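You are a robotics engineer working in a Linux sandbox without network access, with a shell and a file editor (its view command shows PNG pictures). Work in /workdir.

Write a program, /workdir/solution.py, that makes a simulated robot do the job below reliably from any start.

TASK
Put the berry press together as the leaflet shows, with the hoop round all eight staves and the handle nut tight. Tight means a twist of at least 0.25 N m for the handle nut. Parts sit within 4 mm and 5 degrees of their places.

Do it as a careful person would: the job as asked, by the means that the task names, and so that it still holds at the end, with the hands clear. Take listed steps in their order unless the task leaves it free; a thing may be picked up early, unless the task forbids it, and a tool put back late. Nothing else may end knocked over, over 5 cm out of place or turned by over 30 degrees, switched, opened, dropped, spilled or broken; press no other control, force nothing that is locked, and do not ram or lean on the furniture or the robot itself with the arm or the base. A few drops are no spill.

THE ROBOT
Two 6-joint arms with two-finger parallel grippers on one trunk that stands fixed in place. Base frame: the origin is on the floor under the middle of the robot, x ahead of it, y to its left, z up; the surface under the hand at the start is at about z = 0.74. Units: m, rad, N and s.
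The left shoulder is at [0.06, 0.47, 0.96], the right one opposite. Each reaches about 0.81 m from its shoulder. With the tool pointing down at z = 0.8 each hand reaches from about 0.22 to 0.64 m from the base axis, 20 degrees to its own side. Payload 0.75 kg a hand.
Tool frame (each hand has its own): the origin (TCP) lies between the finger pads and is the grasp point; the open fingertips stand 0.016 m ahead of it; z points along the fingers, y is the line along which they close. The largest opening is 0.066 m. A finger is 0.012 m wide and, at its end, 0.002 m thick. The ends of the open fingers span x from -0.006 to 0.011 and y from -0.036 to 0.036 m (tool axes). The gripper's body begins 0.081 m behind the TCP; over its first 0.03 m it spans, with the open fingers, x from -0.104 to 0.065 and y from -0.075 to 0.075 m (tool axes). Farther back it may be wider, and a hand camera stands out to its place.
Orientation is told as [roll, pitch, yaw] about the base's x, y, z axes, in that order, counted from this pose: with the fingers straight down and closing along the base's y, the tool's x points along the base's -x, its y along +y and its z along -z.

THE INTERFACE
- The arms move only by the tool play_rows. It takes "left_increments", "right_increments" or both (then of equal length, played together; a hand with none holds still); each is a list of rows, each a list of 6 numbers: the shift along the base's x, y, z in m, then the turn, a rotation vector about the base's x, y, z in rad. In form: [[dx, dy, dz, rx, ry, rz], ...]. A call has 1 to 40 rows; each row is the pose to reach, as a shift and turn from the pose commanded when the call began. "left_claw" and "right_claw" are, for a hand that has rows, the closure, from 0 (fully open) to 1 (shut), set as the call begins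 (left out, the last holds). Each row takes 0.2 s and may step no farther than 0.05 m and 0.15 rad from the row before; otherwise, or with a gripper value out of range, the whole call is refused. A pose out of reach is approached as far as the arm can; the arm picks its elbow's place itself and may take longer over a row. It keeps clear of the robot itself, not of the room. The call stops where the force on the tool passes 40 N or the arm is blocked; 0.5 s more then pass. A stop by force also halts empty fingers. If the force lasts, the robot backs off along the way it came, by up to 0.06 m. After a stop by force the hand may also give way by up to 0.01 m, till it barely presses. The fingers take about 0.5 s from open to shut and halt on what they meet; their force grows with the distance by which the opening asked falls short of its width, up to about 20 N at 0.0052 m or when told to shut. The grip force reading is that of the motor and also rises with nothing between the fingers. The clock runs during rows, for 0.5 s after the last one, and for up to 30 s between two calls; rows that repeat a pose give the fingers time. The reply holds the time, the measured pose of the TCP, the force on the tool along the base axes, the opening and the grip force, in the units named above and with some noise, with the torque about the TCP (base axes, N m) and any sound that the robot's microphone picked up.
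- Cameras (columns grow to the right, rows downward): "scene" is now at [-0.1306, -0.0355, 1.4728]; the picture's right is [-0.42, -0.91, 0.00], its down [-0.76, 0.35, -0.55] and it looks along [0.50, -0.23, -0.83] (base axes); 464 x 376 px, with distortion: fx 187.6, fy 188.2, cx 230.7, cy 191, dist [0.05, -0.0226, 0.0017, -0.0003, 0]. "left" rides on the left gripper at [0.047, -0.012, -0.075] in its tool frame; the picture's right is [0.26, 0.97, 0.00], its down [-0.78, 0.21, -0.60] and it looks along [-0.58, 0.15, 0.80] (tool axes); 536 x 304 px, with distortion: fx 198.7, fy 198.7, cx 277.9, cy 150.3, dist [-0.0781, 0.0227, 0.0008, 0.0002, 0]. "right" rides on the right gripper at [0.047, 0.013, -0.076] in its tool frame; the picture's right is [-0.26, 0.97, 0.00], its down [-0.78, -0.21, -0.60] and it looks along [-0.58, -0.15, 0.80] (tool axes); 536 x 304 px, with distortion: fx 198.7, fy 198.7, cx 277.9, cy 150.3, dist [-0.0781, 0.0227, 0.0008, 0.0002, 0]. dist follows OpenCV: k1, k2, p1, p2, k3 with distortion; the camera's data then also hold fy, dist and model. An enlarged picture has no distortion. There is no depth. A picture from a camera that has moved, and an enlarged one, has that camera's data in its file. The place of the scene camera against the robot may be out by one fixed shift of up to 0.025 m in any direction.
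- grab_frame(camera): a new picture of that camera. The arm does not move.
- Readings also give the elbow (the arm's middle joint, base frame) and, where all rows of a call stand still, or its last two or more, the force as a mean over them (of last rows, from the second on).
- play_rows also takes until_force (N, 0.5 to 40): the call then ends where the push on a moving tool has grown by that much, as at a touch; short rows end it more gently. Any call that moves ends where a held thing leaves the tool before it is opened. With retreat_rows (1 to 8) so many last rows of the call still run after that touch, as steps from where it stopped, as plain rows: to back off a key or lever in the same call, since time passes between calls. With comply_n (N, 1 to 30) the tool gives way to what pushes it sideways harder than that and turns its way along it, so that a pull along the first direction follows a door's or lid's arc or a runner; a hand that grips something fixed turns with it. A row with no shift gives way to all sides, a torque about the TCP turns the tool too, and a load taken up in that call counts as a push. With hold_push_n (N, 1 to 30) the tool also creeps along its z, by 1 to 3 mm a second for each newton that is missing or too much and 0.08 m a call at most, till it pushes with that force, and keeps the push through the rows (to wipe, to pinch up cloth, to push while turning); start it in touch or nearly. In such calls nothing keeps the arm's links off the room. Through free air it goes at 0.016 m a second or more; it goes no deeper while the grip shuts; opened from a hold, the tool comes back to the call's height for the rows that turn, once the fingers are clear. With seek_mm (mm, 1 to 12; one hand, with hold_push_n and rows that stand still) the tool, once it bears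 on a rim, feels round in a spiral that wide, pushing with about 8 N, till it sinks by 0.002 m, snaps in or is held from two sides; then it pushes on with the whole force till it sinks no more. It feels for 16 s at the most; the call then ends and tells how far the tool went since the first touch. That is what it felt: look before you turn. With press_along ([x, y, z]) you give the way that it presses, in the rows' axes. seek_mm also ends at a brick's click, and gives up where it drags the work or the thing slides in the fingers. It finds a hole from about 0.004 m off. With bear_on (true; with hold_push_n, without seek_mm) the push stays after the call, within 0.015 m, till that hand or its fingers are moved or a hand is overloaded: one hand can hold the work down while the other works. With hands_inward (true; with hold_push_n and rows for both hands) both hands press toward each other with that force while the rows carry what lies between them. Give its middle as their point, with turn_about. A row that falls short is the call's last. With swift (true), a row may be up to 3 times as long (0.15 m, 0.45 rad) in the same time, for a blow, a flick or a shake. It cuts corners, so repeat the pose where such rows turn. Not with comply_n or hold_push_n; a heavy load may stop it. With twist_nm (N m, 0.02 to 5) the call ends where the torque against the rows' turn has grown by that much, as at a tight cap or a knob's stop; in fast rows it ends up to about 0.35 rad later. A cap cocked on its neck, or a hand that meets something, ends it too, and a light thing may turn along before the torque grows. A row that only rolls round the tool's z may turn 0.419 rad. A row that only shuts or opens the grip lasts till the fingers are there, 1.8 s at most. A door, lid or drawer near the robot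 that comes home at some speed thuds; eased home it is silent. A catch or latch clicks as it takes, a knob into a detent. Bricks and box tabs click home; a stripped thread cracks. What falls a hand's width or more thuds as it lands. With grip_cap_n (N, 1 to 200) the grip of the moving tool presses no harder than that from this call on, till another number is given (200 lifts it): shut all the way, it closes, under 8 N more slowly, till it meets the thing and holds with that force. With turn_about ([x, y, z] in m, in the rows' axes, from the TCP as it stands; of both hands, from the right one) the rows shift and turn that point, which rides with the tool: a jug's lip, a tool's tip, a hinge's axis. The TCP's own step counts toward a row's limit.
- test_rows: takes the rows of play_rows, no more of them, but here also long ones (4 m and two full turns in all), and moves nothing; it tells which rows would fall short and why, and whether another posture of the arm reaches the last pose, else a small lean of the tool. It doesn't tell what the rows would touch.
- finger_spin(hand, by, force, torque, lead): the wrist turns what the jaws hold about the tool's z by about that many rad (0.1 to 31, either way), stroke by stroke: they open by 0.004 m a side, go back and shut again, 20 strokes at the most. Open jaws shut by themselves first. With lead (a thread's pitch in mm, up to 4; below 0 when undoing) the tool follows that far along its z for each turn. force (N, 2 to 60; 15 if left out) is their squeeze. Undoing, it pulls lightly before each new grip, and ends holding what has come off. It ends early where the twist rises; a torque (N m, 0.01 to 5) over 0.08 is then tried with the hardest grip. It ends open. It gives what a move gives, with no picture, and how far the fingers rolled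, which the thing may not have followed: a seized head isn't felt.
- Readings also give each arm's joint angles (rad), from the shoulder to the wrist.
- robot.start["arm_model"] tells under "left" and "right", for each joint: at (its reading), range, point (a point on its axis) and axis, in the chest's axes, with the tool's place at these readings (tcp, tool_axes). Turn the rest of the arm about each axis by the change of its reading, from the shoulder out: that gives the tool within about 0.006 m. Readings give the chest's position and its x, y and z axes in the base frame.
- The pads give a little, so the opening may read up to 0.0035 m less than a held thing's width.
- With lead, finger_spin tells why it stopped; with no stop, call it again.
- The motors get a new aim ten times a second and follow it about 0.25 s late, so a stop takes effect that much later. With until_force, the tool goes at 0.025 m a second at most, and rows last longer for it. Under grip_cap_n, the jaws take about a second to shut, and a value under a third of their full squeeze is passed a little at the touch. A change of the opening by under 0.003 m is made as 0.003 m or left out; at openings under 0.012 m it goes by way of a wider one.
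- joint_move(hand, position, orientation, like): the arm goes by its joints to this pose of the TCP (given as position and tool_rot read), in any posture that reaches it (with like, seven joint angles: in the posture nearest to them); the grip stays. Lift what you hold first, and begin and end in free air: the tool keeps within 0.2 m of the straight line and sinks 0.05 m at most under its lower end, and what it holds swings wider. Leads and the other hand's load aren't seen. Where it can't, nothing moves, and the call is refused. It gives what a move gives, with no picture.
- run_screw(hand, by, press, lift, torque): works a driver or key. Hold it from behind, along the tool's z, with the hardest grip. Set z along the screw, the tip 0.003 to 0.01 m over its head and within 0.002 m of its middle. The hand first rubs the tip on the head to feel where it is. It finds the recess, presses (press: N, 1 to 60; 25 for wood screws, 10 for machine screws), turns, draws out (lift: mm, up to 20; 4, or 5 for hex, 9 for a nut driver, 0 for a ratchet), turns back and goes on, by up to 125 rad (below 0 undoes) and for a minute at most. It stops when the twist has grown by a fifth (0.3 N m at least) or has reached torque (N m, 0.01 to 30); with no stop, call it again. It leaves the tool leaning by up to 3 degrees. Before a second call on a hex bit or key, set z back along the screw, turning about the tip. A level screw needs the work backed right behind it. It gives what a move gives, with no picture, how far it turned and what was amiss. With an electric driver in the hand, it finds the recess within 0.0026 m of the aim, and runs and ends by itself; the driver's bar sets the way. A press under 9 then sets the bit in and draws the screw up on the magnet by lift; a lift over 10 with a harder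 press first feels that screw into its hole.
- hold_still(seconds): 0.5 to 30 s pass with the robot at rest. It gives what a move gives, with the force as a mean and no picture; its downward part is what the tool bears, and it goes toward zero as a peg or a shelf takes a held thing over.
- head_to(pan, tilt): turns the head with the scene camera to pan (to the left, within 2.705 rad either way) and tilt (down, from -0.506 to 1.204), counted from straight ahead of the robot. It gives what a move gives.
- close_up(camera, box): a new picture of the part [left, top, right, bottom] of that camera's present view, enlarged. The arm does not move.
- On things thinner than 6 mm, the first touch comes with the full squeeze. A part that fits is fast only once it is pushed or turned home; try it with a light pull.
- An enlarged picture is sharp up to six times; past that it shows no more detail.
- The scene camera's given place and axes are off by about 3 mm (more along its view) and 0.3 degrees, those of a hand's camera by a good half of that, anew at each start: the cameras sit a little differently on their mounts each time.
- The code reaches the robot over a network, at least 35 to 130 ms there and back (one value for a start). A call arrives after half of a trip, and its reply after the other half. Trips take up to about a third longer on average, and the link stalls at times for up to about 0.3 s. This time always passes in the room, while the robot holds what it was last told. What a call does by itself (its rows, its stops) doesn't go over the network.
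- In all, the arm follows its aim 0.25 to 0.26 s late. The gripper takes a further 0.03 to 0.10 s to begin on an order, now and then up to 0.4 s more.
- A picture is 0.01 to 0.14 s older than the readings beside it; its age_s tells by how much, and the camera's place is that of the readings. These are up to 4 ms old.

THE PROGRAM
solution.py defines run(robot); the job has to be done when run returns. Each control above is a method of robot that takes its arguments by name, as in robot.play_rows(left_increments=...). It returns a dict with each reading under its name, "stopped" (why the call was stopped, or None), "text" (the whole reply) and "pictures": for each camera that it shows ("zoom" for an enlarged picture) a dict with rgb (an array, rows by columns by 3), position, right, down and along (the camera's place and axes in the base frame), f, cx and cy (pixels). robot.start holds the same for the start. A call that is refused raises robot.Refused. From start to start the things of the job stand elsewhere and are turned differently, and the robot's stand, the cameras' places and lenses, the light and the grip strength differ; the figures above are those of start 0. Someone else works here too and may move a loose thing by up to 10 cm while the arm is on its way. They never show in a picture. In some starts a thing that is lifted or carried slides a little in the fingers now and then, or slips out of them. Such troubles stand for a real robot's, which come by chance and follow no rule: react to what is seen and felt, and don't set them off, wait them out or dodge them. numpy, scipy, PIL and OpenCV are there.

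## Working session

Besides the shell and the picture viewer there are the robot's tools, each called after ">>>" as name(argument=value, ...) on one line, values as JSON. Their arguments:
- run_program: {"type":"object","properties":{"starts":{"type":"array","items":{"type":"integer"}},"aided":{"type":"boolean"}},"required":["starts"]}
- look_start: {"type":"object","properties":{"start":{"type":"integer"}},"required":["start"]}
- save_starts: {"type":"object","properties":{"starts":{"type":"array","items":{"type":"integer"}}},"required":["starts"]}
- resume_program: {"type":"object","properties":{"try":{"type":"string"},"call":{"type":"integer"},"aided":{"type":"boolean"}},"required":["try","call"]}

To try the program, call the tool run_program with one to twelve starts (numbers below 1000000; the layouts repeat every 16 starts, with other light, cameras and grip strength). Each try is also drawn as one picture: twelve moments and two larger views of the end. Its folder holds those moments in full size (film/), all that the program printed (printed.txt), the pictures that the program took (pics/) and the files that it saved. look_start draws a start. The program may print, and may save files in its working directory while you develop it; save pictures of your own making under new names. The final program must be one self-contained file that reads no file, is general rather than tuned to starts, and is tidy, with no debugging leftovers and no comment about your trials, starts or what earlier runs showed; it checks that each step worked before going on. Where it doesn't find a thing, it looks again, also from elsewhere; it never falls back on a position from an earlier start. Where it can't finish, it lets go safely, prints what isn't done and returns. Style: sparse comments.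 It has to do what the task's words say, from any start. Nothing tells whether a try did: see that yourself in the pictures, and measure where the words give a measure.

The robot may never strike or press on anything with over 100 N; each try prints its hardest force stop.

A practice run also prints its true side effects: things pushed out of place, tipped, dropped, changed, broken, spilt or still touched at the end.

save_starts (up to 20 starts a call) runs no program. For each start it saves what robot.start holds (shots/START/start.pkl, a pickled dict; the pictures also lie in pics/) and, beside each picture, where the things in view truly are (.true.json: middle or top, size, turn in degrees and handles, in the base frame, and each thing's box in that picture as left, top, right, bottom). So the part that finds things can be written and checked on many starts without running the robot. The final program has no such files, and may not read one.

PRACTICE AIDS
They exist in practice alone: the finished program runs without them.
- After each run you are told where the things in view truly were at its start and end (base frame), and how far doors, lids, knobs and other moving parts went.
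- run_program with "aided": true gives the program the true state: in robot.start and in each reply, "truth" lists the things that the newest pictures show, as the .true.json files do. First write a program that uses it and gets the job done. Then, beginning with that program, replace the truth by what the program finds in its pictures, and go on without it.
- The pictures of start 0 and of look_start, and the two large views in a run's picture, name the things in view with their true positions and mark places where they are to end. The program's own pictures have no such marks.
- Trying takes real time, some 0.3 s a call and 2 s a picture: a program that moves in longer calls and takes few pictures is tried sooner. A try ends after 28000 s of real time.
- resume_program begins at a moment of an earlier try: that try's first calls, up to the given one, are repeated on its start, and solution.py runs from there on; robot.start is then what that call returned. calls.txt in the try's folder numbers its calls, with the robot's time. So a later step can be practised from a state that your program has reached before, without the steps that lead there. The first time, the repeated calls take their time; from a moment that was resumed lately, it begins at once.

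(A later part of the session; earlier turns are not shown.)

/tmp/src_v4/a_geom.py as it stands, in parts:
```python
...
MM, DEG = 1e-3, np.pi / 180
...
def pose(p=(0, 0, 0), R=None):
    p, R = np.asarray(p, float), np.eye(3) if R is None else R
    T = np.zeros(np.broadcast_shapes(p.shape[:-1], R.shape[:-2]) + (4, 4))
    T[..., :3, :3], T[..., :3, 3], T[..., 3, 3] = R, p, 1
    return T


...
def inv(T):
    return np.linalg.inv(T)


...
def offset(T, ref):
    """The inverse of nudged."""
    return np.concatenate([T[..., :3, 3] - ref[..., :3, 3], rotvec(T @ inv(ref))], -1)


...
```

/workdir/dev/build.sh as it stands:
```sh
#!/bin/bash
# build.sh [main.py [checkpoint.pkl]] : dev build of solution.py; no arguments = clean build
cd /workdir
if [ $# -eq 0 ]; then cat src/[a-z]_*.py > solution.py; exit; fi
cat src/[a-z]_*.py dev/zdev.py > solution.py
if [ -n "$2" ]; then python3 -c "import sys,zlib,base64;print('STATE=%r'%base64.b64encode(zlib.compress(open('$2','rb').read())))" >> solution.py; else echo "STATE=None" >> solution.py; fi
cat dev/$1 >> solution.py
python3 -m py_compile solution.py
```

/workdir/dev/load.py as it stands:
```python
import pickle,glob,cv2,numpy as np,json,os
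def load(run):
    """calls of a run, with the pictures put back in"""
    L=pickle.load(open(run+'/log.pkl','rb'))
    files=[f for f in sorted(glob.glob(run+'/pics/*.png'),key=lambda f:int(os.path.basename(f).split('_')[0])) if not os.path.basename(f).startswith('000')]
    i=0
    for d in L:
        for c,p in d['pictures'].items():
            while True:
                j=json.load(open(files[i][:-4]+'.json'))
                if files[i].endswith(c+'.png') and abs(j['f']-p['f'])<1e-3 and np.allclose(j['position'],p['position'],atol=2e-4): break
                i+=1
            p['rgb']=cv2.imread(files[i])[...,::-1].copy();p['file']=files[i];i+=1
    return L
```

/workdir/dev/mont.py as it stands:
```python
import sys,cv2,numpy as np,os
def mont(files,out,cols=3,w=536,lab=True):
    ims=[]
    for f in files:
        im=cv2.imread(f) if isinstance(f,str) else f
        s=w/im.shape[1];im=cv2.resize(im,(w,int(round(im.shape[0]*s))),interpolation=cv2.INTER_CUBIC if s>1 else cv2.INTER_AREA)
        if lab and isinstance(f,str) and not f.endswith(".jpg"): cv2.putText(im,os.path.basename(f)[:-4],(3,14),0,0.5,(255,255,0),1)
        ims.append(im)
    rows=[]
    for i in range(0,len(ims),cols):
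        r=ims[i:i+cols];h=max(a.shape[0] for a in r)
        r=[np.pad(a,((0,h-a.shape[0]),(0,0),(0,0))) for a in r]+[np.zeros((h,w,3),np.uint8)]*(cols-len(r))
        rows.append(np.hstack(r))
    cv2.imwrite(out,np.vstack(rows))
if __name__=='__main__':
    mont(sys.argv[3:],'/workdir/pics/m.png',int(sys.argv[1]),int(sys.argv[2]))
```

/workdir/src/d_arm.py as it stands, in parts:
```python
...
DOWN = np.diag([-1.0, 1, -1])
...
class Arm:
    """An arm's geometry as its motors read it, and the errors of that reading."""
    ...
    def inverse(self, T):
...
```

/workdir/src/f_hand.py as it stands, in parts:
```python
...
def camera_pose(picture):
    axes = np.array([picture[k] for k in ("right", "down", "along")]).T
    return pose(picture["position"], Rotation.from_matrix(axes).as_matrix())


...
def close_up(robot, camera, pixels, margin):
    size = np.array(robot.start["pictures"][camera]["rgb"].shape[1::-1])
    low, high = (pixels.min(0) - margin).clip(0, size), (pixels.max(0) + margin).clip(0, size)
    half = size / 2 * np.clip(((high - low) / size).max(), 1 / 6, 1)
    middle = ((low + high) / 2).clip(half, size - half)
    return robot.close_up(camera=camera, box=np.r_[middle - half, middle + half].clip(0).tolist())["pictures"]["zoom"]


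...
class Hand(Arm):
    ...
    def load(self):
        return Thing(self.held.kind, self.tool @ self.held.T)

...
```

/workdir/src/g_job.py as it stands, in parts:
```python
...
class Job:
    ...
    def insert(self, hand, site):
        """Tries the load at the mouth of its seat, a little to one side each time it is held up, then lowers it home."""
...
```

```bash
cd /workdir; cat src/a_geom.py
```

```text
"""Assembles the berry press: looks, picks, carries and fits each part in the leaflet's order."""
import itertools

import cv2
import numpy as np
from scipy import ndimage
from scipy.optimize import least_squares
from scipy.spatial import ConvexHull
from scipy.spatial.transform import Rotation

MM, DEG = 1e-3, np.pi / 180
TABLE = 0.74
X, Y, Z = np.eye(3)


class Trouble(Exception):
    """A step did not work as planned."""


# ---------------------------------------------------------------- poses

def norm(v):
    return np.linalg.norm(v, axis=-1)


def unit(v):
    return v / np.maximum(norm(v)[..., None], 1e-15)


def dot(a, b):
    return (a * b).sum(-1)


def wrap(a, period=2 * np.pi):
    return (a + period / 2) % period - period / 2


def skew(v):
    return np.cross(np.eye(3), v[..., None, :])


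def rot(vector):
    K, angle = skew(unit(vector)), norm(vector)[..., None, None]
    return np.eye(3) + np.sin(angle) * K + (1 - np.cos(angle)) * (K @ K)


def rotvec(R):
    return Rotation.from_matrix(R[..., :3, :3].reshape(-1, 3, 3)).as_rotvec().reshape(R.shape[:-2] + (3,))


def pose(p=(0, 0, 0), R=None):
    p, R = np.asarray(p, float), np.eye(3) if R is None else R
    T = np.zeros(np.broadcast_shapes(p.shape[:-1], R.shape[:-2]) + (4, 4))
    T[..., :3, :3], T[..., :3, 3], T[..., 3, 3] = R, p, 1
    return T


def spin(axis, angle):
    return pose(R=rot(np.multiply.outer(angle, axis)))


def inv(T):
    return np.linalg.inv(T)


def apply(T, points):
    return points @ np.swapaxes(T[..., :3, :3], -1, -2) + T[..., None, :3, 3]


def nudged(T, x):
    """T shifted by x[:3] and turned about its origin by x[3:], in the outer axes."""
    return pose(T[..., :3, 3] + x[..., :3], rot(x[..., 3:]) @ T[..., :3, :3])


def offset(T, ref):
    """The inverse of nudged."""
    return np.concatenate([T[..., :3, 3] - ref[..., :3, 3], rotvec(T @ inv(ref))], -1)


def raised(T, height):
    return pose(Z * height) @ T


def heading(T):
    return np.arctan2(T[..., 1, 0], T[..., 0, 0])


# ---------------------------------------------------------------- shapes (sizes in mm)

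def slab(x0, x1, y0, y1, z0, z1):
    return np.array(list(itertools.product((x0, x1), (y0, y1), (z0, z1))), float)


def box(x, y, z0, z1):
    return slab(-x, x, -y, y, z0, z1)


def circle(r, z, n=None):
    n = n or 8 * int(2.5 + r / 12)
    a = (np.arange(n) + 0.5) * 2 * np.pi / n
    return np.c_[r * np.cos(a), r * np.sin(a), np.full(n, z)]


def drum(r, z0, z1):
    return np.r_[circle(r, z0), circle(r, z1)]


def ball(r, centre):
    return np.vstack([circle(r * np.cos(a), r * np.sin(a), 16) for a in np.linspace(-1.4, 1.4, 9)]) + centre


def around(points, n):
    return [apply(spin(Z, k * 2 * np.pi / n), points) for k in range(n)]


class Shape:
    """A union of convex pieces, with points sampled along its edges and bores."""

    def __init__(self, pieces, bores=(), step=3 * MM):
        self.pieces = [p * MM for p in pieces]
        self.planes, rows = [], []
        for corners in self.pieces:
            hull = ConvexHull(corners)
            faces = hull.equations
            self.planes.append(np.unique(faces.round(7), axis=0))
            for i, k in np.argwhere(hull.neighbors > np.arange(len(faces))[:, None]):
                n1, n2 = faces[i, :3], faces[hull.neighbors[i, k], :3]
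                if n1 @ n2 < 0.9999:
                    a, b = corners[np.delete(hull.simplices[i], k)]
                    n = max(1, round(norm(b - a) / step))
                    rows += [np.r_[a + (b - a) * (m + 0.5) / n, unit(b - a), n1, n2] for m in range(n)]
        for r, z, side in bores:
            for p in circle(r * MM, z * MM, max(20, int(6.3 * r * MM / step))):
                inward = -unit(p * [1, 1, 0])
                rows.append(np.r_[p, np.cross(Z, inward), side * Z, unit(inward - 3 * side * Z)])
        rows = np.array(rows)
        rows = rows[self.distance(rows[:, :3]) > -0.2 * MM]
        self.points, self.tangents, self.n1, self.n2 = np.split(rows, 4, axis=1)
        corners = np.vstack(self.pieces)
        self.corners = corners[ConvexHull(corners).vertices]
        self.centre = (corners.min(0) + corners.max(0)) / 2
        self.radius = norm(corners - self.centre).max()

    def distance(self, points):
        """Signed distance, a little short near corners."""
        return np.min([(points @ f[:, :3].T + f[:, 3]).max(-1) for f in self.planes], axis=0)

    def hides(self, eye, points, grow=0.0):
        """Which of the lines from the eye to the points pass through the shape."""
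        hit = np.zeros(len(points), bool)
        for f in self.planes:
            a, b = f[:, :3] @ eye + f[:, 3] - grow, (points - eye) @ f[:, :3].T
            t = -a / np.where(np.abs(b) < 1e-12, 1e-12, b)
            hit |= np.where(b < 0, t, 0).max(1).clip(0) < np.where(b >= 0, t, 1).min(1).clip(None, 1)
        return hit

    def edges(self, eye):
        """Visible edge points, their outward directions, and which lie on the outline or border a face."""
        ray = unit(eye - self.points)
        d1, d2 = dot(self.n1, ray), dot(self.n2, ray)
        smooth = dot(self.n1, self.n2) > 0.9
        keep = np.where(smooth, d1 * d2 < 0, np.maximum(d1, d2) > 0.03)
        keep[keep] = ~self.hides(eye, self.points[keep], -0.15 * MM)
        points, ray, n1, n2 = self.points[keep], ray[keep], self.n1[keep], self.n2[keep]
        first = (d1[keep] > 0) & ((d2[keep] <= 0) | (n1[:, 2] >= n2[:, 2]))
        face, other = np.where(first[:, None], n1, n2), np.where(first[:, None], n2, n1)
        out = unit(np.cross(self.tangents[keep], ray))
        out *= np.sign(dot(out, other - face * dot(face, other)[:, None]) + 1e-9)[:, None]
        mean = n1 + n2
        out = np.where(smooth[keep, None], unit(mean - ray * dot(mean, ray)[:, None]), out)
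        outline = ~self.hides(eye, points + out * 1.5 * MM - ray * 0.3)
        return points, out, outline, face


def stave_shape():
    return Shape([box(6, 18.5, 0, 80), np.r_[box(3, 16.5, 79, 96), box(1.2, 16.5, 100, 100)]])


def turned_shape(r, height, hub=None, plate=None):
    pieces = [drum(r, 0, plate), drum(hub, plate - 1, height)] if hub else [drum(r, 0, height)]
    return Shape(pieces, [(8.4, height, 1), (8.4, 0, -1)], step=(2 + r / 40) * MM)


def hoop_shape():
    side = np.array([(r, s * r * np.tan(np.pi / 8), z) for r in (62, 68) for s in (-1, 1) for z in (0, 16)])
    return Shape(around(side, 8) + around(slab(67, 95.5, -6, 6, 1, 15), 2), step=5 * MM)


def nut_shape():
    bar = drum(5, -39.2, 39.2)[:, [2, 0, 1]] + Z * 14.3
    return Shape([drum(17.4, 0, 24), bar, *around(ball(7.9, (39.2, 0, 14.3)), 2)], [(8.4, 24, 1), (8.4, 0, -1)], step=2.5 * MM)


def base_shape():
    return Shape([drum(97.5, 32.2, 50.3), slab(-116.7, -90, -15.2, 15.2, 27.3, 37.3)]
                 + around(slab(47, 69, -22.3, 22.3, 48, 56), 8) + around(slab(60, 112, -14, 14, 0, 3.5), 3),
                 [(91.3, 50.3, 1)], step=6 * MM)


def finger_shape(side):
    wrist = slab(-22.5, 22, 6, 25.5, -42.5, -42.5)
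    heel = np.r_[slab(-22.5, 27.8, 6, 26.6, -45.8, -57.8)]
    pieces = [np.r_[slab(-2, 9, 0, 2.1, 16, 16), wrist], np.r_[wrist, heel], slab(-22, 21, 6, 26.6, -57.8, -81)]
    return Shape([p * [1, side, 1] for p in pieces], step=6 * MM)


class Kind:
    """A sort of thing: its shape, colour, and the ways it can rest on the table (turn, period of yaw)."""

    def __init__(self, name, shape, colour=None, count=0, rests=()):
        self.name, self.shape, self.colour, self.count = name, shape, colour, count
        self.rests = []
        for turn, period in rests:
            R = rot(turn)
            low = (shape.corners @ R.T)[:, 2].min()
            self.rests.append((pose(-(R @ shape.centre) * [1, 1, 0] - Z * low, R), period))


class Thing:
    def __init__(self, kind, T, rest=0, score=0.0):
        self.kind, self.T, self.rest = kind, T, rest
        self.score, self.shown, self.rise = score, 1.0, 0.0

    @property
    def centre(self):
        return self.T[:3, :3] @ self.kind.shape.centre + self.T[:3, 3]

    def distance(self, points):
        return self.kind.shape.distance(apply(inv(self.T), points))


UP, ON_SIDE, OVER = 0 * X, Y * np.pi / 2, X * np.pi
STAVE = Kind("stave", stave_shape(), "wood", 8, [(UP, np.pi), (ON_SIDE, 2 * np.pi), (X * np.pi / 2, 2 * np.pi)])
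SLEEVE = Kind("sleeve", turned_shape(17, 70), "wood", 1, [(UP, 0), (ON_SIDE, np.pi)])
DISC = Kind("pressing disc", turned_shape(48, 28, 22, 11.5), "wood", 1, [(UP, 0), (OVER, 0)])
SPACER = Kind("spacer", turned_shape(27, 18), "walnut", 2, [(UP, 0)])
HEAD = Kind("thrust head", turned_shape(28, 16, 18, 8.5), "red", 1, [(UP, 0), (OVER, 0)])
RING = Kind("brass ring", turned_shape(16, 8), "brass", 1, [(UP, 0)])
HOOP = Kind("hoop", hoop_shape(), "iron", 1, [(UP, np.pi)])
NUT = Kind("handle nut", nut_shape(), "iron", 1, [(UP, np.pi)])
PARTS = (STAVE, SLEEVE, DISC, SPACER, HEAD, RING, HOOP, NUT)
RACK = Kind("rack", Shape([box(63, 99.3, 0, 28.7), box(66, 113.4, 0, 4.4)], step=8 * MM), "green", 1, [(UP, np.pi)])
PEG = Kind("peg", Shape([drum(13.5, 0, 5.5), drum(6, 4, 12.5)]), "green", 1, [(UP, 0)])
BASE = Kind("base", base_shape(), "red")
SCREW = Kind("screw", Shape([np.r_[drum(8, 50, 202), circle(5, 210, 16)]], step=6 * MM))
FINGERS = [Kind("finger", finger_shape(side), "iron") for side in (1, -1)]
```

```bash
cd /workdir; cat > dev/m7.py <<'EOF'
def run(robot):
    np.set_printoptions(precision=2, suppress=True, linewidth=200)
    def T_of(r, n): return pose(r[n + "_position"], Rotation.from_euler("xyz", r[n + "_tool_rot"]).as_matrix() @ DOWN)
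    print("pics in start", list(robot.start["pictures"]))
    ref = {}
    for k in range(5):
        r = robot.hold_still(seconds=.5) if k else robot.start
        for n in ("left", "right"):
            if k == 0 and n not in r["pictures"]: continue
            p = robot.close_up(camera=n, box=[200, 100, 300, 160])["pictures"]["zoom"] if k else r["pictures"][n]
            M = inv(T_of(r, n)) @ camera_pose(p); ref.setdefault(n, M)
            print(k, n[0], "tcp", np.array(r[n + "_position"]) / MM, np.array(r[n + "_tool_rot"]) / MM, "cam", np.array(p["position"]) / MM, "M", M[:3, 3] / MM, offset(M, ref[n])[3:] / MM)
EOF
dev/build.sh m7.py; cat dev/hx.py | head -40
```

```text
_run, _Job = run, Job
def peek(job, tag):
    v = job.head.look(corners_of(job.press), job.limbs); im = np.clip(v.rgb - 6, 0, 255).astype(np.uint8)[..., ::-1].copy(); cv2.putText(im, tag, (4, 14), 0, .5, (0, 255, 255), 1); cv2.imwrite("x%04d.jpg" % NCALL[0], im)
    hoop = true_of("hoop"); S = sorted(true_of("stave"), key=lambda t: np.arctan2(t[0][1] - hoop[0][0][1], t[0][0] - hoop[0][0][0]) % 6.1)
    h = job.hands[1]; say("PEEK", tag, "tool", (h.tool[:3, 3] - T00[0][:3, 3]) / MM, "gap %.1f" % (h.gap / MM), hoop, [t[2] for t in S])
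    return hoop[0][0][2] > 0.85
T00 = [None]
@guarded
def run(robot):
    job = restore(robot, STATE); r = robot.hold_still(seconds=.5)
    for h in job.hands: h.read(r)
    NCALL[0] = 670; hand = job.hands[1]; hand.slack = np.zeros(6); T00[0] = T = hand.tool
    hand.held = Thing(HOOP, np.array([[-0.000268, 0.967799, 0.251724, 0.00122], [0.999999, 0.00063, -0.001358, -0.077788], [-0.001473, 0.251724, -0.967798, 0.021943], [0.0, 0.0, 0.0, 1.0]])); hand.grasp = GRASPS[HOOP][0]
    seat = min(job.steps[3][1][0].T @ spin(Z, HALF), key=lambda S: norm(offset(S, hand.load.T)))
    experiment(job, hand, seat)
```

>>> resume_program(try="023_start22", call=669)

```text
start 22: the program ran to its end; ended at 1007 s after 12 calls; force stops 0; side effects: berry hoop is still touched; berry stave is still touched; picture: runs/026_start22/film.png
truly, at the start (base frame, m): screw sleeve middle [0.572, 0.167, 0.775], turned -116.0 degrees; oak pressing disc middle [0.346, -0.33, 0.754], turned -61.0 degrees; spacer block middle [0.612, 0.082, 0.749], turned 123.0 degrees; spacer block middle [0.322, 0.302, 0.749], turned -21.0 degrees; thrust head middle [0.3, -0.523, 0.748], turned -153.0 degrees; brass ring middle [0.44, -0.601, 0.744], turned -121.0 degrees; basket stave middle [0.277, 0.075, 0.79], turned 17.0 degrees; basket stave middle [0.26, -0.15, 0.746], turned 8.0 degrees; basket stave middle [0.283, -0.086, 0.79], turned -41.0 degrees; basket stave middle [0.35, 0.217, 0.79], turned -90.0 degrees; basket stave middle [0.298, 0.16, 0.79], turned -53.0 degrees; basket stave middle [0.608, -0.117, 0.79], turned -140.0 degrees; basket stave middle [0.415, 0.316, 0.79], turned -82.0 degrees; basket stave middle [0.493, 0.34, 0.79], turned -101.0 degrees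; iron hoop middle [0.53, -0.399, 0.748], turned -6.0 degrees; handle nut middle [0.388, 0.003, 0.752], turned -93.0 degrees
truly, at the end (base frame, m): screw sleeve middle [0.444, -0.149, 0.811], turned -90.0 degrees; oak pressing disc middle [0.346, -0.33, 0.754], turned -61.0 degrees; spacer block middle [0.612, 0.082, 0.749], turned 123.0 degrees; spacer block middle [0.322, 0.302, 0.749], turned -21.0 degrees; thrust head middle [0.3, -0.523, 0.748], turned -153.0 degrees; brass ring middle [0.44, -0.601, 0.744], turned -121.0 degrees; basket stave middle [0.486, -0.108, 0.826], turned -135.0 degrees; basket stave middle [0.387, -0.15, 0.826], turned 0.0 degrees; basket stave middle [0.503, -0.15, 0.826], turned 0.0 degrees; basket stave middle [0.446, -0.204, 0.826], turned -90.0 degrees; basket stave middle [0.445, -0.092, 0.826], turned -89.0 degrees; basket stave middle [0.405, -0.19, 0.826], turned -135.0 degrees; basket stave middle [0.486, -0.191, 0.826], turned -44.0 degrees; basket stave middle [0.404, -0.108, 0.826], turned 135.0 degrees; iron hoop middle [0.446, -0.147, 0.865], turned 90.0 degrees; handle nut middle [0.388, 0.003, 0.752], turned -93.0 degrees
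pics in start ['zoom']
1 l tcp [ 285.9  497.5 1153.7] [16.  2.  7.] cam [ 238.9  483.4 1229.2] M [ 47.25 -12.56 -75.62] [ 0. -0. -0.]
1 r tcp [ 439.9 -222.3  879.8] [   33.   281. -3096.] cam [ 464.6 -230.5  965.8] M [ 47.2   11.82 -75.54] [ 0. -0.  0.]
2 l tcp [ 285.9  497.5 1153.7] [16.  2.  7.] cam [ 238.9  483.4 1229.2] M [ 47.25 -12.56 -75.62] [ 0.   -0.   -0.05]
2 r tcp [ 439.9 -222.3  879.8] [   33.   281. -3096.] cam [ 464.6 -230.5  965.8] M [ 47.2   11.82 -75.54] [-0.08 -0.03 -0.04]
3 l tcp [ 285.9  497.5 1153.7] [16.  2.  7.] cam [ 238.9  483.4 1229.2] M [ 47.25 -12.56 -75.62] [ 0.   -0.   -0.05]
3 r tcp [ 439.8 -222.3  879.8] [   33.   281. -3096.] cam [ 464.5 -230.5  965.8] M [ 47.2   11.82 -75.54] [-0.04 -0.12 -0.09]
4 l tcp [ 285.9  497.5 1153.7] [16.  2.  7.] cam [ 238.9  483.4 1229.2] M [ 47.25 -12.56 -75.62] [ 0.   -0.   -0.05]
4 r tcp [ 439.7 -222.3  879.7] [   33.   281. -3096.] cam [ 464.4 -230.5  965.7] M [ 47.2   11.82 -75.54] [-0.04 -0.12 -0.09]
```

```bash
cd /workdir; export OMP_NUM_THREADS=1 OPENBLAS_NUM_THREADS=1; cat > /tmp/a.py <<'EOF'
import sys; sys.path.insert(0,'/workdir/dev')
from lib import *
import pickle,glob
np.set_printoptions(precision=2, suppress=True, linewidth=200)
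def T_of(r, n): return pose(r[n + "_position"], Rotation.from_euler("xyz", r[n + "_tool_rot"]).as_matrix() @ DOWN)
R0={}
for f in sorted(glob.glob('/workdir/shots/*/start.pkl'), key=lambda f:int(f.split('/')[-2]))[:16]:
    s=pickle.load(open(f,'rb')); out=[]
    for n in ('left','right'):
        M=inv(T_of(s,n))@camera_pose(s['pictures'][n]); R0.setdefault(n,M); out+= [M[:3,3]/MM, offset(M,R0[n])[3:]/MM]
    print(f.split('/')[-2], *out)
print({k:(type(v) if k in('pictures','arm_model','text') else v) for k,v in s.items()})
print({k:v for k,v in s['pictures']['left'].items() if k!='rgb'})
EOF
python3 /tmp/a.py; ls runs/007_start8 | head
```

```text
0 [ 46.73 -12.5  -75.04] [-0.  0. -0.] [ 47.44  11.92 -75.74] [-0. -0.  0.]
1 [ 46.51 -12.71 -75.49] [-0.69  3.24  2.25] [ 47.75  12.09 -75.58] [-3.    1.25 -0.16]
2 [ 47.79 -12.34 -75.57] [-0.77 -0.07  0.8 ] [ 46.57  12.63 -75.64] [-1.34 -0.88 -0.28]
3 [ 46.92 -12.56 -75.36] [0.17 0.7  3.48] [ 47.68  12.79 -75.41] [-0.4  -1.04  0.54]
4 [ 47.01 -11.64 -74.94] [-0.05 -2.01  1.01] [ 47.29  11.45 -75.59] [-3.22 -1.36 -1.48]
5 [ 46.94 -12.86 -75.1 ] [-0.79  0.35  1.64] [ 48.09  12.33 -75.34] [-2.65 -1.81  0.03]
6 [ 47.03 -13.03 -75.05] [-1.68 -0.57  0.68] [ 48.15  12.89 -75.42] [-2.55 -2.24 -0.01]
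7 [ 47.86 -12.51 -75.28] [ 0.27 -1.56  2.83] [ 47.05  13.28 -75.36] [-1.55 -1.84  0.57]
8 [ 47.52 -12.75 -74.87] [0.5  0.25 1.47] [ 46.88  12.55 -75.52] [-0.74 -0.08 -0.97]
9 [ 47.86 -12.41 -75.33] [-2.84 -1.24 -0.21] [ 46.93  13.34 -75.14] [-3.26 -3.4  -1.91]
10 [ 47.36 -11.87 -75.1 ] [0.86 2.95 0.74] [ 46.28  11.87 -75.14] [ 0.1   2.27 -1.38]
11 [ 47.53 -12.88 -75.02] [-1.3   1.61  3.06] [ 46.83  13.14 -75.32] [-2.43 -1.04  1.27]
12 [ 46.54 -12.3  -75.29] [-1.85 -0.06  1.9 ] [ 47.28  12.1  -75.6 ] [-2.59 -0.54  0.04]
13 [ 46.83 -11.96 -75.11] [ 2.26 -0.36  3.52] [ 47.16  11.67 -75.58] [ 0.   -1.87  1.87]
14 [ 47.66 -12.42 -75.22] [-1.97  0.42  2.27] [ 46.5   13.17 -75.58] [-4.15 -0.47  0.29]
15 [ 46.54 -12.3  -75.29] [1.49 1.13 3.04] [ 47.68  11.99 -75.43] [-1.31 -1.21  0.58]
{'stopped': None, 'text': <class 'str'>, 'clock': 0.0, 'left_position': [0.2808, 0.0692, 1.1011], 'left_tool_rot': [0.019, 0.012, -0.005], 'left_contact_force': [0.0, -0.3, 1.2], 'left_torque': [0.06, 0.02, -0.02], 'left_finger_gap': 0.066, 'left_gripper_force': 0.0, 'left_joint angles': [1.066, 0.417, 0.0, 0.846, 0.002, 1.901, 1.061], 'left_elbow': [0.1451, 0.3161, 1.21], 'right_position': [0.3033, -0.1838, 1.1304], 'right_tool_rot': [-0.016, 0.012, 0.002], 'right_contact_force': [-0.6, -0.3, 0.3], 'right_torque': [-0.01, 0.03, -0.05], 'right_finger_gap': 0.066, 'right_gripper_force': 0.1, 'right_joint angles': [0.867, 0.103, 0.0, 1.206, 0.0, 1.854, 0.864], 'right_elbow': [0.118, -0.402, 1.252], 'chest position': [0.0002, 0.0, 0.9603], 'chest axes': [[1.0, -0.0002, 0.0], [0.0002, 1.0, 0.0], [0.0, 0.0, 1.0]], 'head pan, tilt': [-0.415, 0.752], 'pictures': <class 'dict'>, 'arm_model': <class 'dict'>}
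{'position': array([0.24, 0.06, 1.18]), 'right': array([-0.25,  0.97,  0.02]), 'down': array([0.78, 0.19, 0.59]), 'along': array([ 0.57,  0.16, -0.81]), 'f': 198.7, 'cx': 277.9, 'cy': 150.3, 'fy': 198.7, 'dist': array([-0.08,  0.02,  0.  ,  0.  ,  0.  ]), 'model': 'radial', 'age_s': 0.038}
calls.txt
film
film.png
log.pkl
pics
printed.txt
solution.py
```

```bash
cd /workdir; export OMP_NUM_THREADS=1 OPENBLAS_NUM_THREADS=1; grep -n "creep" runs/025_start22/log.txt | head -20; ls dev; python3 - <<'EOF'
import pickle
L=pickle.load(open('/workdir/runs/007_start8/log.pkl','rb')); print(type(L),len(L))
for x in (L[:3] if isinstance(L,list) else L.items()): print(str(x)[:400])
B=pickle.load(open('/workdir/dev/bundle.pkl','rb')); print(type(B), len(B), str(B)[:600])
EOF
```

```text
1:1003.4 #671      creep [ 0.4  1.8 -0.1]
6:1005.0 #675      creep [0.6 1.4 0. ]
13:1008.3 #681      creep [0.3 1.8 0. ]
19:1010.8 #686      creep [ 0.3  1.8 -0.2]
24:1012.6 #690      creep [ 0.4  1.5 -0. ]
an1.py
an10.py
an2.py
an3.py
an4.py
an5.py
an6.py
an7.py
an8.py
an9.py
basefit.py
basefit2.py
build.sh
bundle.pkl
col.pkl
col.py
col2.py
deckrows.pkl
dims.py
dims2.py
e1.py
e2.py
e3.py
e4.py
e5.py
ed.py
fing.py
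geo_base.py
geo_base2.py
hx.py
lg.sh
lib.py
load.py
m1.py
m2.py
m3.py
m4.py
m5.py
m6.py
m7.py
mkworld.py
mont.py
shapefit.py
t1.py
t2.py
t3.py
t4.py
t5.py
t_cal.py
t_cover.py
t_cover2.py
t_map.py
t_plan.py
t_plan2.py
t_pock.py
t_slack.py
t_survey.py
t_survey2.py
true0.pkl
true1.pkl
true10.pkl
true11.pkl
true12.pkl
true13.pkl
true14.pkl
true15.pkl
true2.pkl
true3.pkl
true4.pkl
true5.pkl
true6.pkl
true7.pkl
true8.pkl
true9.pkl
world0.pkl
world1.pkl
world10.pkl
world11.pkl
world12.pkl
world13.pkl
world14.pkl
world15.pkl
world2.pkl
world3.pkl
world4.pkl
world5.pkl
world6.pkl
world7.pkl
world8.pkl
world9.pkl
x1.py
xlib.py
zdev.py
<class 'list'> 278
{'stopped': None, 'text': "clock: 2.4\nleft_position: [0.2976, 0.4684, 1.1527]\nleft_tool_rot: [-0.017, 0.009, 0.0]\nleft_contact_force: [-4.2, -0.7, -5.5]\nleft_torque: [0.08, -0.13, 0.08]\nleft_finger_gap: 0.0661\nleft_gripper_force: 0.1\nleft_joint angles: [-0.007, -0.351, 0.0, 1.616, 0.017, 1.885, -0.003]\nleft_elbow: [0.0128, 0.4701, 1.262]\nright_position: [0.2818, -0.0638, 1.1009]\nright_to
{'stopped': None, 'text': "clock: 5.1\nleft_position: [0.2973, 0.4683, 1.1537]\nleft_tool_rot: [-0.017, 0.009, -0.004]\nleft_contact_force: [-4.3, -0.5, -5.4]\nleft_torque: [0.03, -0.11, 0.01]\nleft_finger_gap: 0.0661\nleft_gripper_force: 0.0\nleft_joint angles: [-0.009, -0.351, 0.0, 1.613, 0.019, 1.888, -0.005]\nleft_elbow: [0.0128, 0.4701, 1.262]\nright_position: [0.2989, -0.4722, 1.1529]\nright
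{'stopped': None, 'text': 'clock: 6.3\nleft_position: [0.2974, 0.4683, 1.1538]\nleft_tool_rot: [-0.017, 0.009, -0.004]\nleft_contact_force: [-4.3, 0.2, -5.6]\nleft_torque: [0.0, -0.06, 0.0]\nleft_finger_gap: 0.0661\nleft_gripper_force: 0.1\nleft_joint angles: [-0.009, -0.351, 0.0, 1.613, 0.019, 1.888, -0.005]\nleft_elbow: [0.0128, 0.4701, 1.262]\nright_position: [0.2989, -0.4721, 1.1532]\nright_to
<class 'tuple'> 3 ({'R': np.float64(0.09713207425627307), 'Ri': np.float64(0.09172404660617586), 'zr': np.float64(0.052359245295402014), 'zb': np.float64(0.033061385896111135), 'ro': np.float64(0.06836981610846472), 'ri': np.float64(0.047504763019900316), 'w': np.float64(0.022033297811208174), 'zp': np.float64(0.0578391342617775), 'rs': np.float64(0.007886996429879542), 'zs': 0.203, 'rt': np.float64(0.004957897284688581), 'zt': np.float64(0.21113567398642485), 'sw': np.float64(0.015301135284387767), 'sx': 0.128, 'sz': np.float64(0.0386757551123113), 'fr': np.float64(0.11191940933164414), 'fw': np.float64(0.0142
```

```bash
cd /workdir; cat > dev/m7.py <<'EOF'
def run(robot):
    np.set_printoptions(precision=2, suppress=True, linewidth=200)
    def T_of(r, n): return pose(r[n + "_position"], Rotation.from_euler("xyz", r[n + "_tool_rot"]).as_matrix() @ DOWN)
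    arm = Arm("left"); ref = None
    for step in [(0,0,0,0,0,0)] + [(.004,0,0,0,0,0)] * 4 + [(0,0,-.004,0,0,0)] * 3 + [(.02,0,0,0,0,0)] * 3 + [(0,-.02,0,0,0,0)] * 3 + [(0,0,0,0,0,.12)] * 3+ [(0,0,0,0,0,0)] * 2:
        r = robot.play_rows(left_increments=[list(step)])
        r2 = robot.hold_still(seconds=.5)
        p = robot.close_up(camera="left", box=[200, 100, 300, 160])["pictures"]["zoom"]
        T = T_of(r2, "left"); M = inv(T) @ camera_pose(p); ref = M if ref is None else ref
        q = np.array(r2["left_joint angles"])[[0, 1, 3, 4, 5, 6]]
        print("creep", offset(T, T_of(r, "left"))[:3] / MM, "M", M[:3, 3] / MM, offset(M, ref)[3:] / MM, "dq tool", (arm.inverse(T) - q) / MM)
EOF
dev/build.sh m7.py
```

```text
(no output)
```

>>> resume_program(try="023_start22", call=669)

```text
start 22: the program ran to its end; ended at 1039 s after 57 calls; force stops 0; side effects: berry hoop is still touched; berry stave is still touched; picture: runs/027_start22/film.png
truly, at the start (base frame, m): screw sleeve middle [0.572, 0.167, 0.775], turned -116.0 degrees; oak pressing disc middle [0.346, -0.33, 0.754], turned -61.0 degrees; spacer block middle [0.612, 0.082, 0.749], turned 123.0 degrees; spacer block middle [0.322, 0.302, 0.749], turned -21.0 degrees; thrust head middle [0.3, -0.523, 0.748], turned -153.0 degrees; brass ring middle [0.44, -0.601, 0.744], turned -121.0 degrees; basket stave middle [0.277, 0.075, 0.79], turned 17.0 degrees; basket stave middle [0.26, -0.15, 0.746], turned 8.0 degrees; basket stave middle [0.283, -0.086, 0.79], turned -41.0 degrees; basket stave middle [0.35, 0.217, 0.79], turned -90.0 degrees; basket stave middle [0.298, 0.16, 0.79], turned -53.0 degrees; basket stave middle [0.608, -0.117, 0.79], turned -140.0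 degrees; basket stave middle [0.415, 0.316, 0.79], turned -82.0 degrees; basket stave middle [0.493, 0.34, 0.79], turned -101.0 degrees; iron hoop middle [0.53, -0.399, 0.748], turned -6.0 degrees; handle nut middle [0.388, 0.003, 0.752], turned -93.0 degrees
truly, at the end (base frame, m): screw sleeve middle [0.444, -0.149, 0.811], turned -90.0 degrees; oak pressing disc middle [0.346, -0.33, 0.754], turned -61.0 degrees; spacer block middle [0.612, 0.082, 0.749], turned 123.0 degrees; spacer block middle [0.322, 0.302, 0.749], turned -21.0 degrees; thrust head middle [0.3, -0.523, 0.748], turned -153.0 degrees; brass ring middle [0.44, -0.601, 0.744], turned -121.0 degrees; basket stave middle [0.486, -0.108, 0.826], turned -135.0 degrees; basket stave middle [0.387, -0.15, 0.826], turned 0.0 degrees; basket stave middle [0.503, -0.15, 0.826], turned 0.0 degrees; basket stave middle [0.446, -0.205, 0.826], turned -90.0 degrees; basket stave middle [0.445, -0.092, 0.826], turned -89.0 degrees; basket stave middle [0.405, -0.191, 0.826], turned -135.0 degrees; basket stave middle [0.486, -0.191, 0.826], turned -45.0 degrees; basket stave middle [0.404, -0.108, 0.826], turned 135.0 degrees; iron hoop middle [0.446, -0.147, 0.865], turned 90.0 degrees; handle nut middle [0.388, 0.003, 0.752], turned -93.0 degrees
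creep [0. 0. 0.] M [ 47.25 -12.56 -75.62] [0. 0. 0.] dq tool [212.97  -2.58   2.51  33.96  -0.99 210.26]
creep [0.8 0.1 0. ] M [ 47.78 -12.87 -75.39] [ 0.67 -1.13  0.24] dq tool [212.98  -1.22  -0.19  34.69  -0.69 211.48]
creep [0.2 0.  0.2] M [ 47.58 -12.67 -75.29] [ 0.79 -0.15  0.97] dq tool [208.61  -1.19  -0.1   34.67  -0.75 205.1 ]
creep [0.2 0.  0.2] M [ 47.65 -13.07 -75.25] [1.08 0.3  1.07] dq tool [209.38  -1.16   1.38  34.75  -0.28 205.84]
creep [0.4 0.  0.3] M [ 47.48 -12.77 -75.19] [0.76 0.37 1.02] dq tool [202.39  -0.57   0.47  34.61  -0.9  200.74]
creep [ 0.   0.  -0.1] M [ 47.45 -12.59 -75.22] [0.77 0.76 1.27] dq tool [201.92  -0.7    0.91  34.5   -1.25 200.05]
creep [ 0.   0.  -0.1] M [ 47.57 -12.61 -75.44] [ 1.81  0.55 -0.38] dq tool [200.54  -0.76   0.99  35.66  -0.39 200.76]
creep [-0.1  0.  -0.1] M [ 47.45 -13.16 -75.28] [ 0.31 -0.01 -0.  ] dq tool [202.87  -0.83   1.02  34.03   0.8  202.44]
creep [0.9 0.2 0.1] M [ 47.5  -13.16 -75.3 ] [ 0.68 -0.9   0.42] dq tool [188.68  -1.6    1.33  34.52   0.34 188.24]
creep [ 0.7 -0.1  0.1] M [ 47.5  -12.56 -75.39] [0.51 0.65 0.07] dq tool [181.5   -1.76   1.65  34.46  -0.74 180.95]
creep [0.5 0.  0.2] M [ 47.48 -12.96 -75.35] [ 0.94 -0.43 -0.19] dq tool [164.49  -1.08   2.12  34.46  -0.75 163.94]
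creep [ 0.1 -0.1  0.1] M [ 47.35 -12.79 -75.21] [0.81 0.87 0.08] dq tool [33.84 -2.12  2.12 34.68 -1.64 32.33]
creep [0.1 0.  0.2] M [ 47.55 -12.99 -75.01] [-0.23  0.52  1.12] dq tool [-100.05   -1.05   -0.38   34.06    0.89  -98.69]
creep [ 0.1 -0.4  0. ] M [ 47.41 -12.99 -75.43] [0.72 0.51 1.2 ] dq tool [-230.82   -3.14    1.73   37.63   -1.78 -232.08]
creep [ 0.2 -0.1  0.1] M [ 47.65 -12.27 -75.13] [ 0.77 -0.88 -0.32] dq tool [-231.81   -1.6    -0.34   35.39    1.02 -468.13]
creep [-0.2  0.1  0.2] M [ 47.83 -12.85 -75.21] [ 0.72 -1.57  0.91] dq tool [-239.8    -1.35    0.44   42.59    0.92 -720.24]
creep [0.  0.  0.2] M [ 47.54 -12.91 -75.17] [ 1.21 -0.8   0.16] dq tool [-240.04   -0.7     0.7    42.53   -0.63 -941.41]
creep [ 0.1 -0.1  0.2] M [ 47.6  -12.78 -75.16] [ 1.7  -1.5  -0.07] dq tool [-240.28    0.25    0.67   42.54    0.46 -941.64]
creep [0.1 0.  0.1] M [ 47.55 -12.89 -75.23] [ 0.14 -0.11 -0.17] dq tool [-239.65   -2.7     0.93   41.64   -1.56 -941.27]
```

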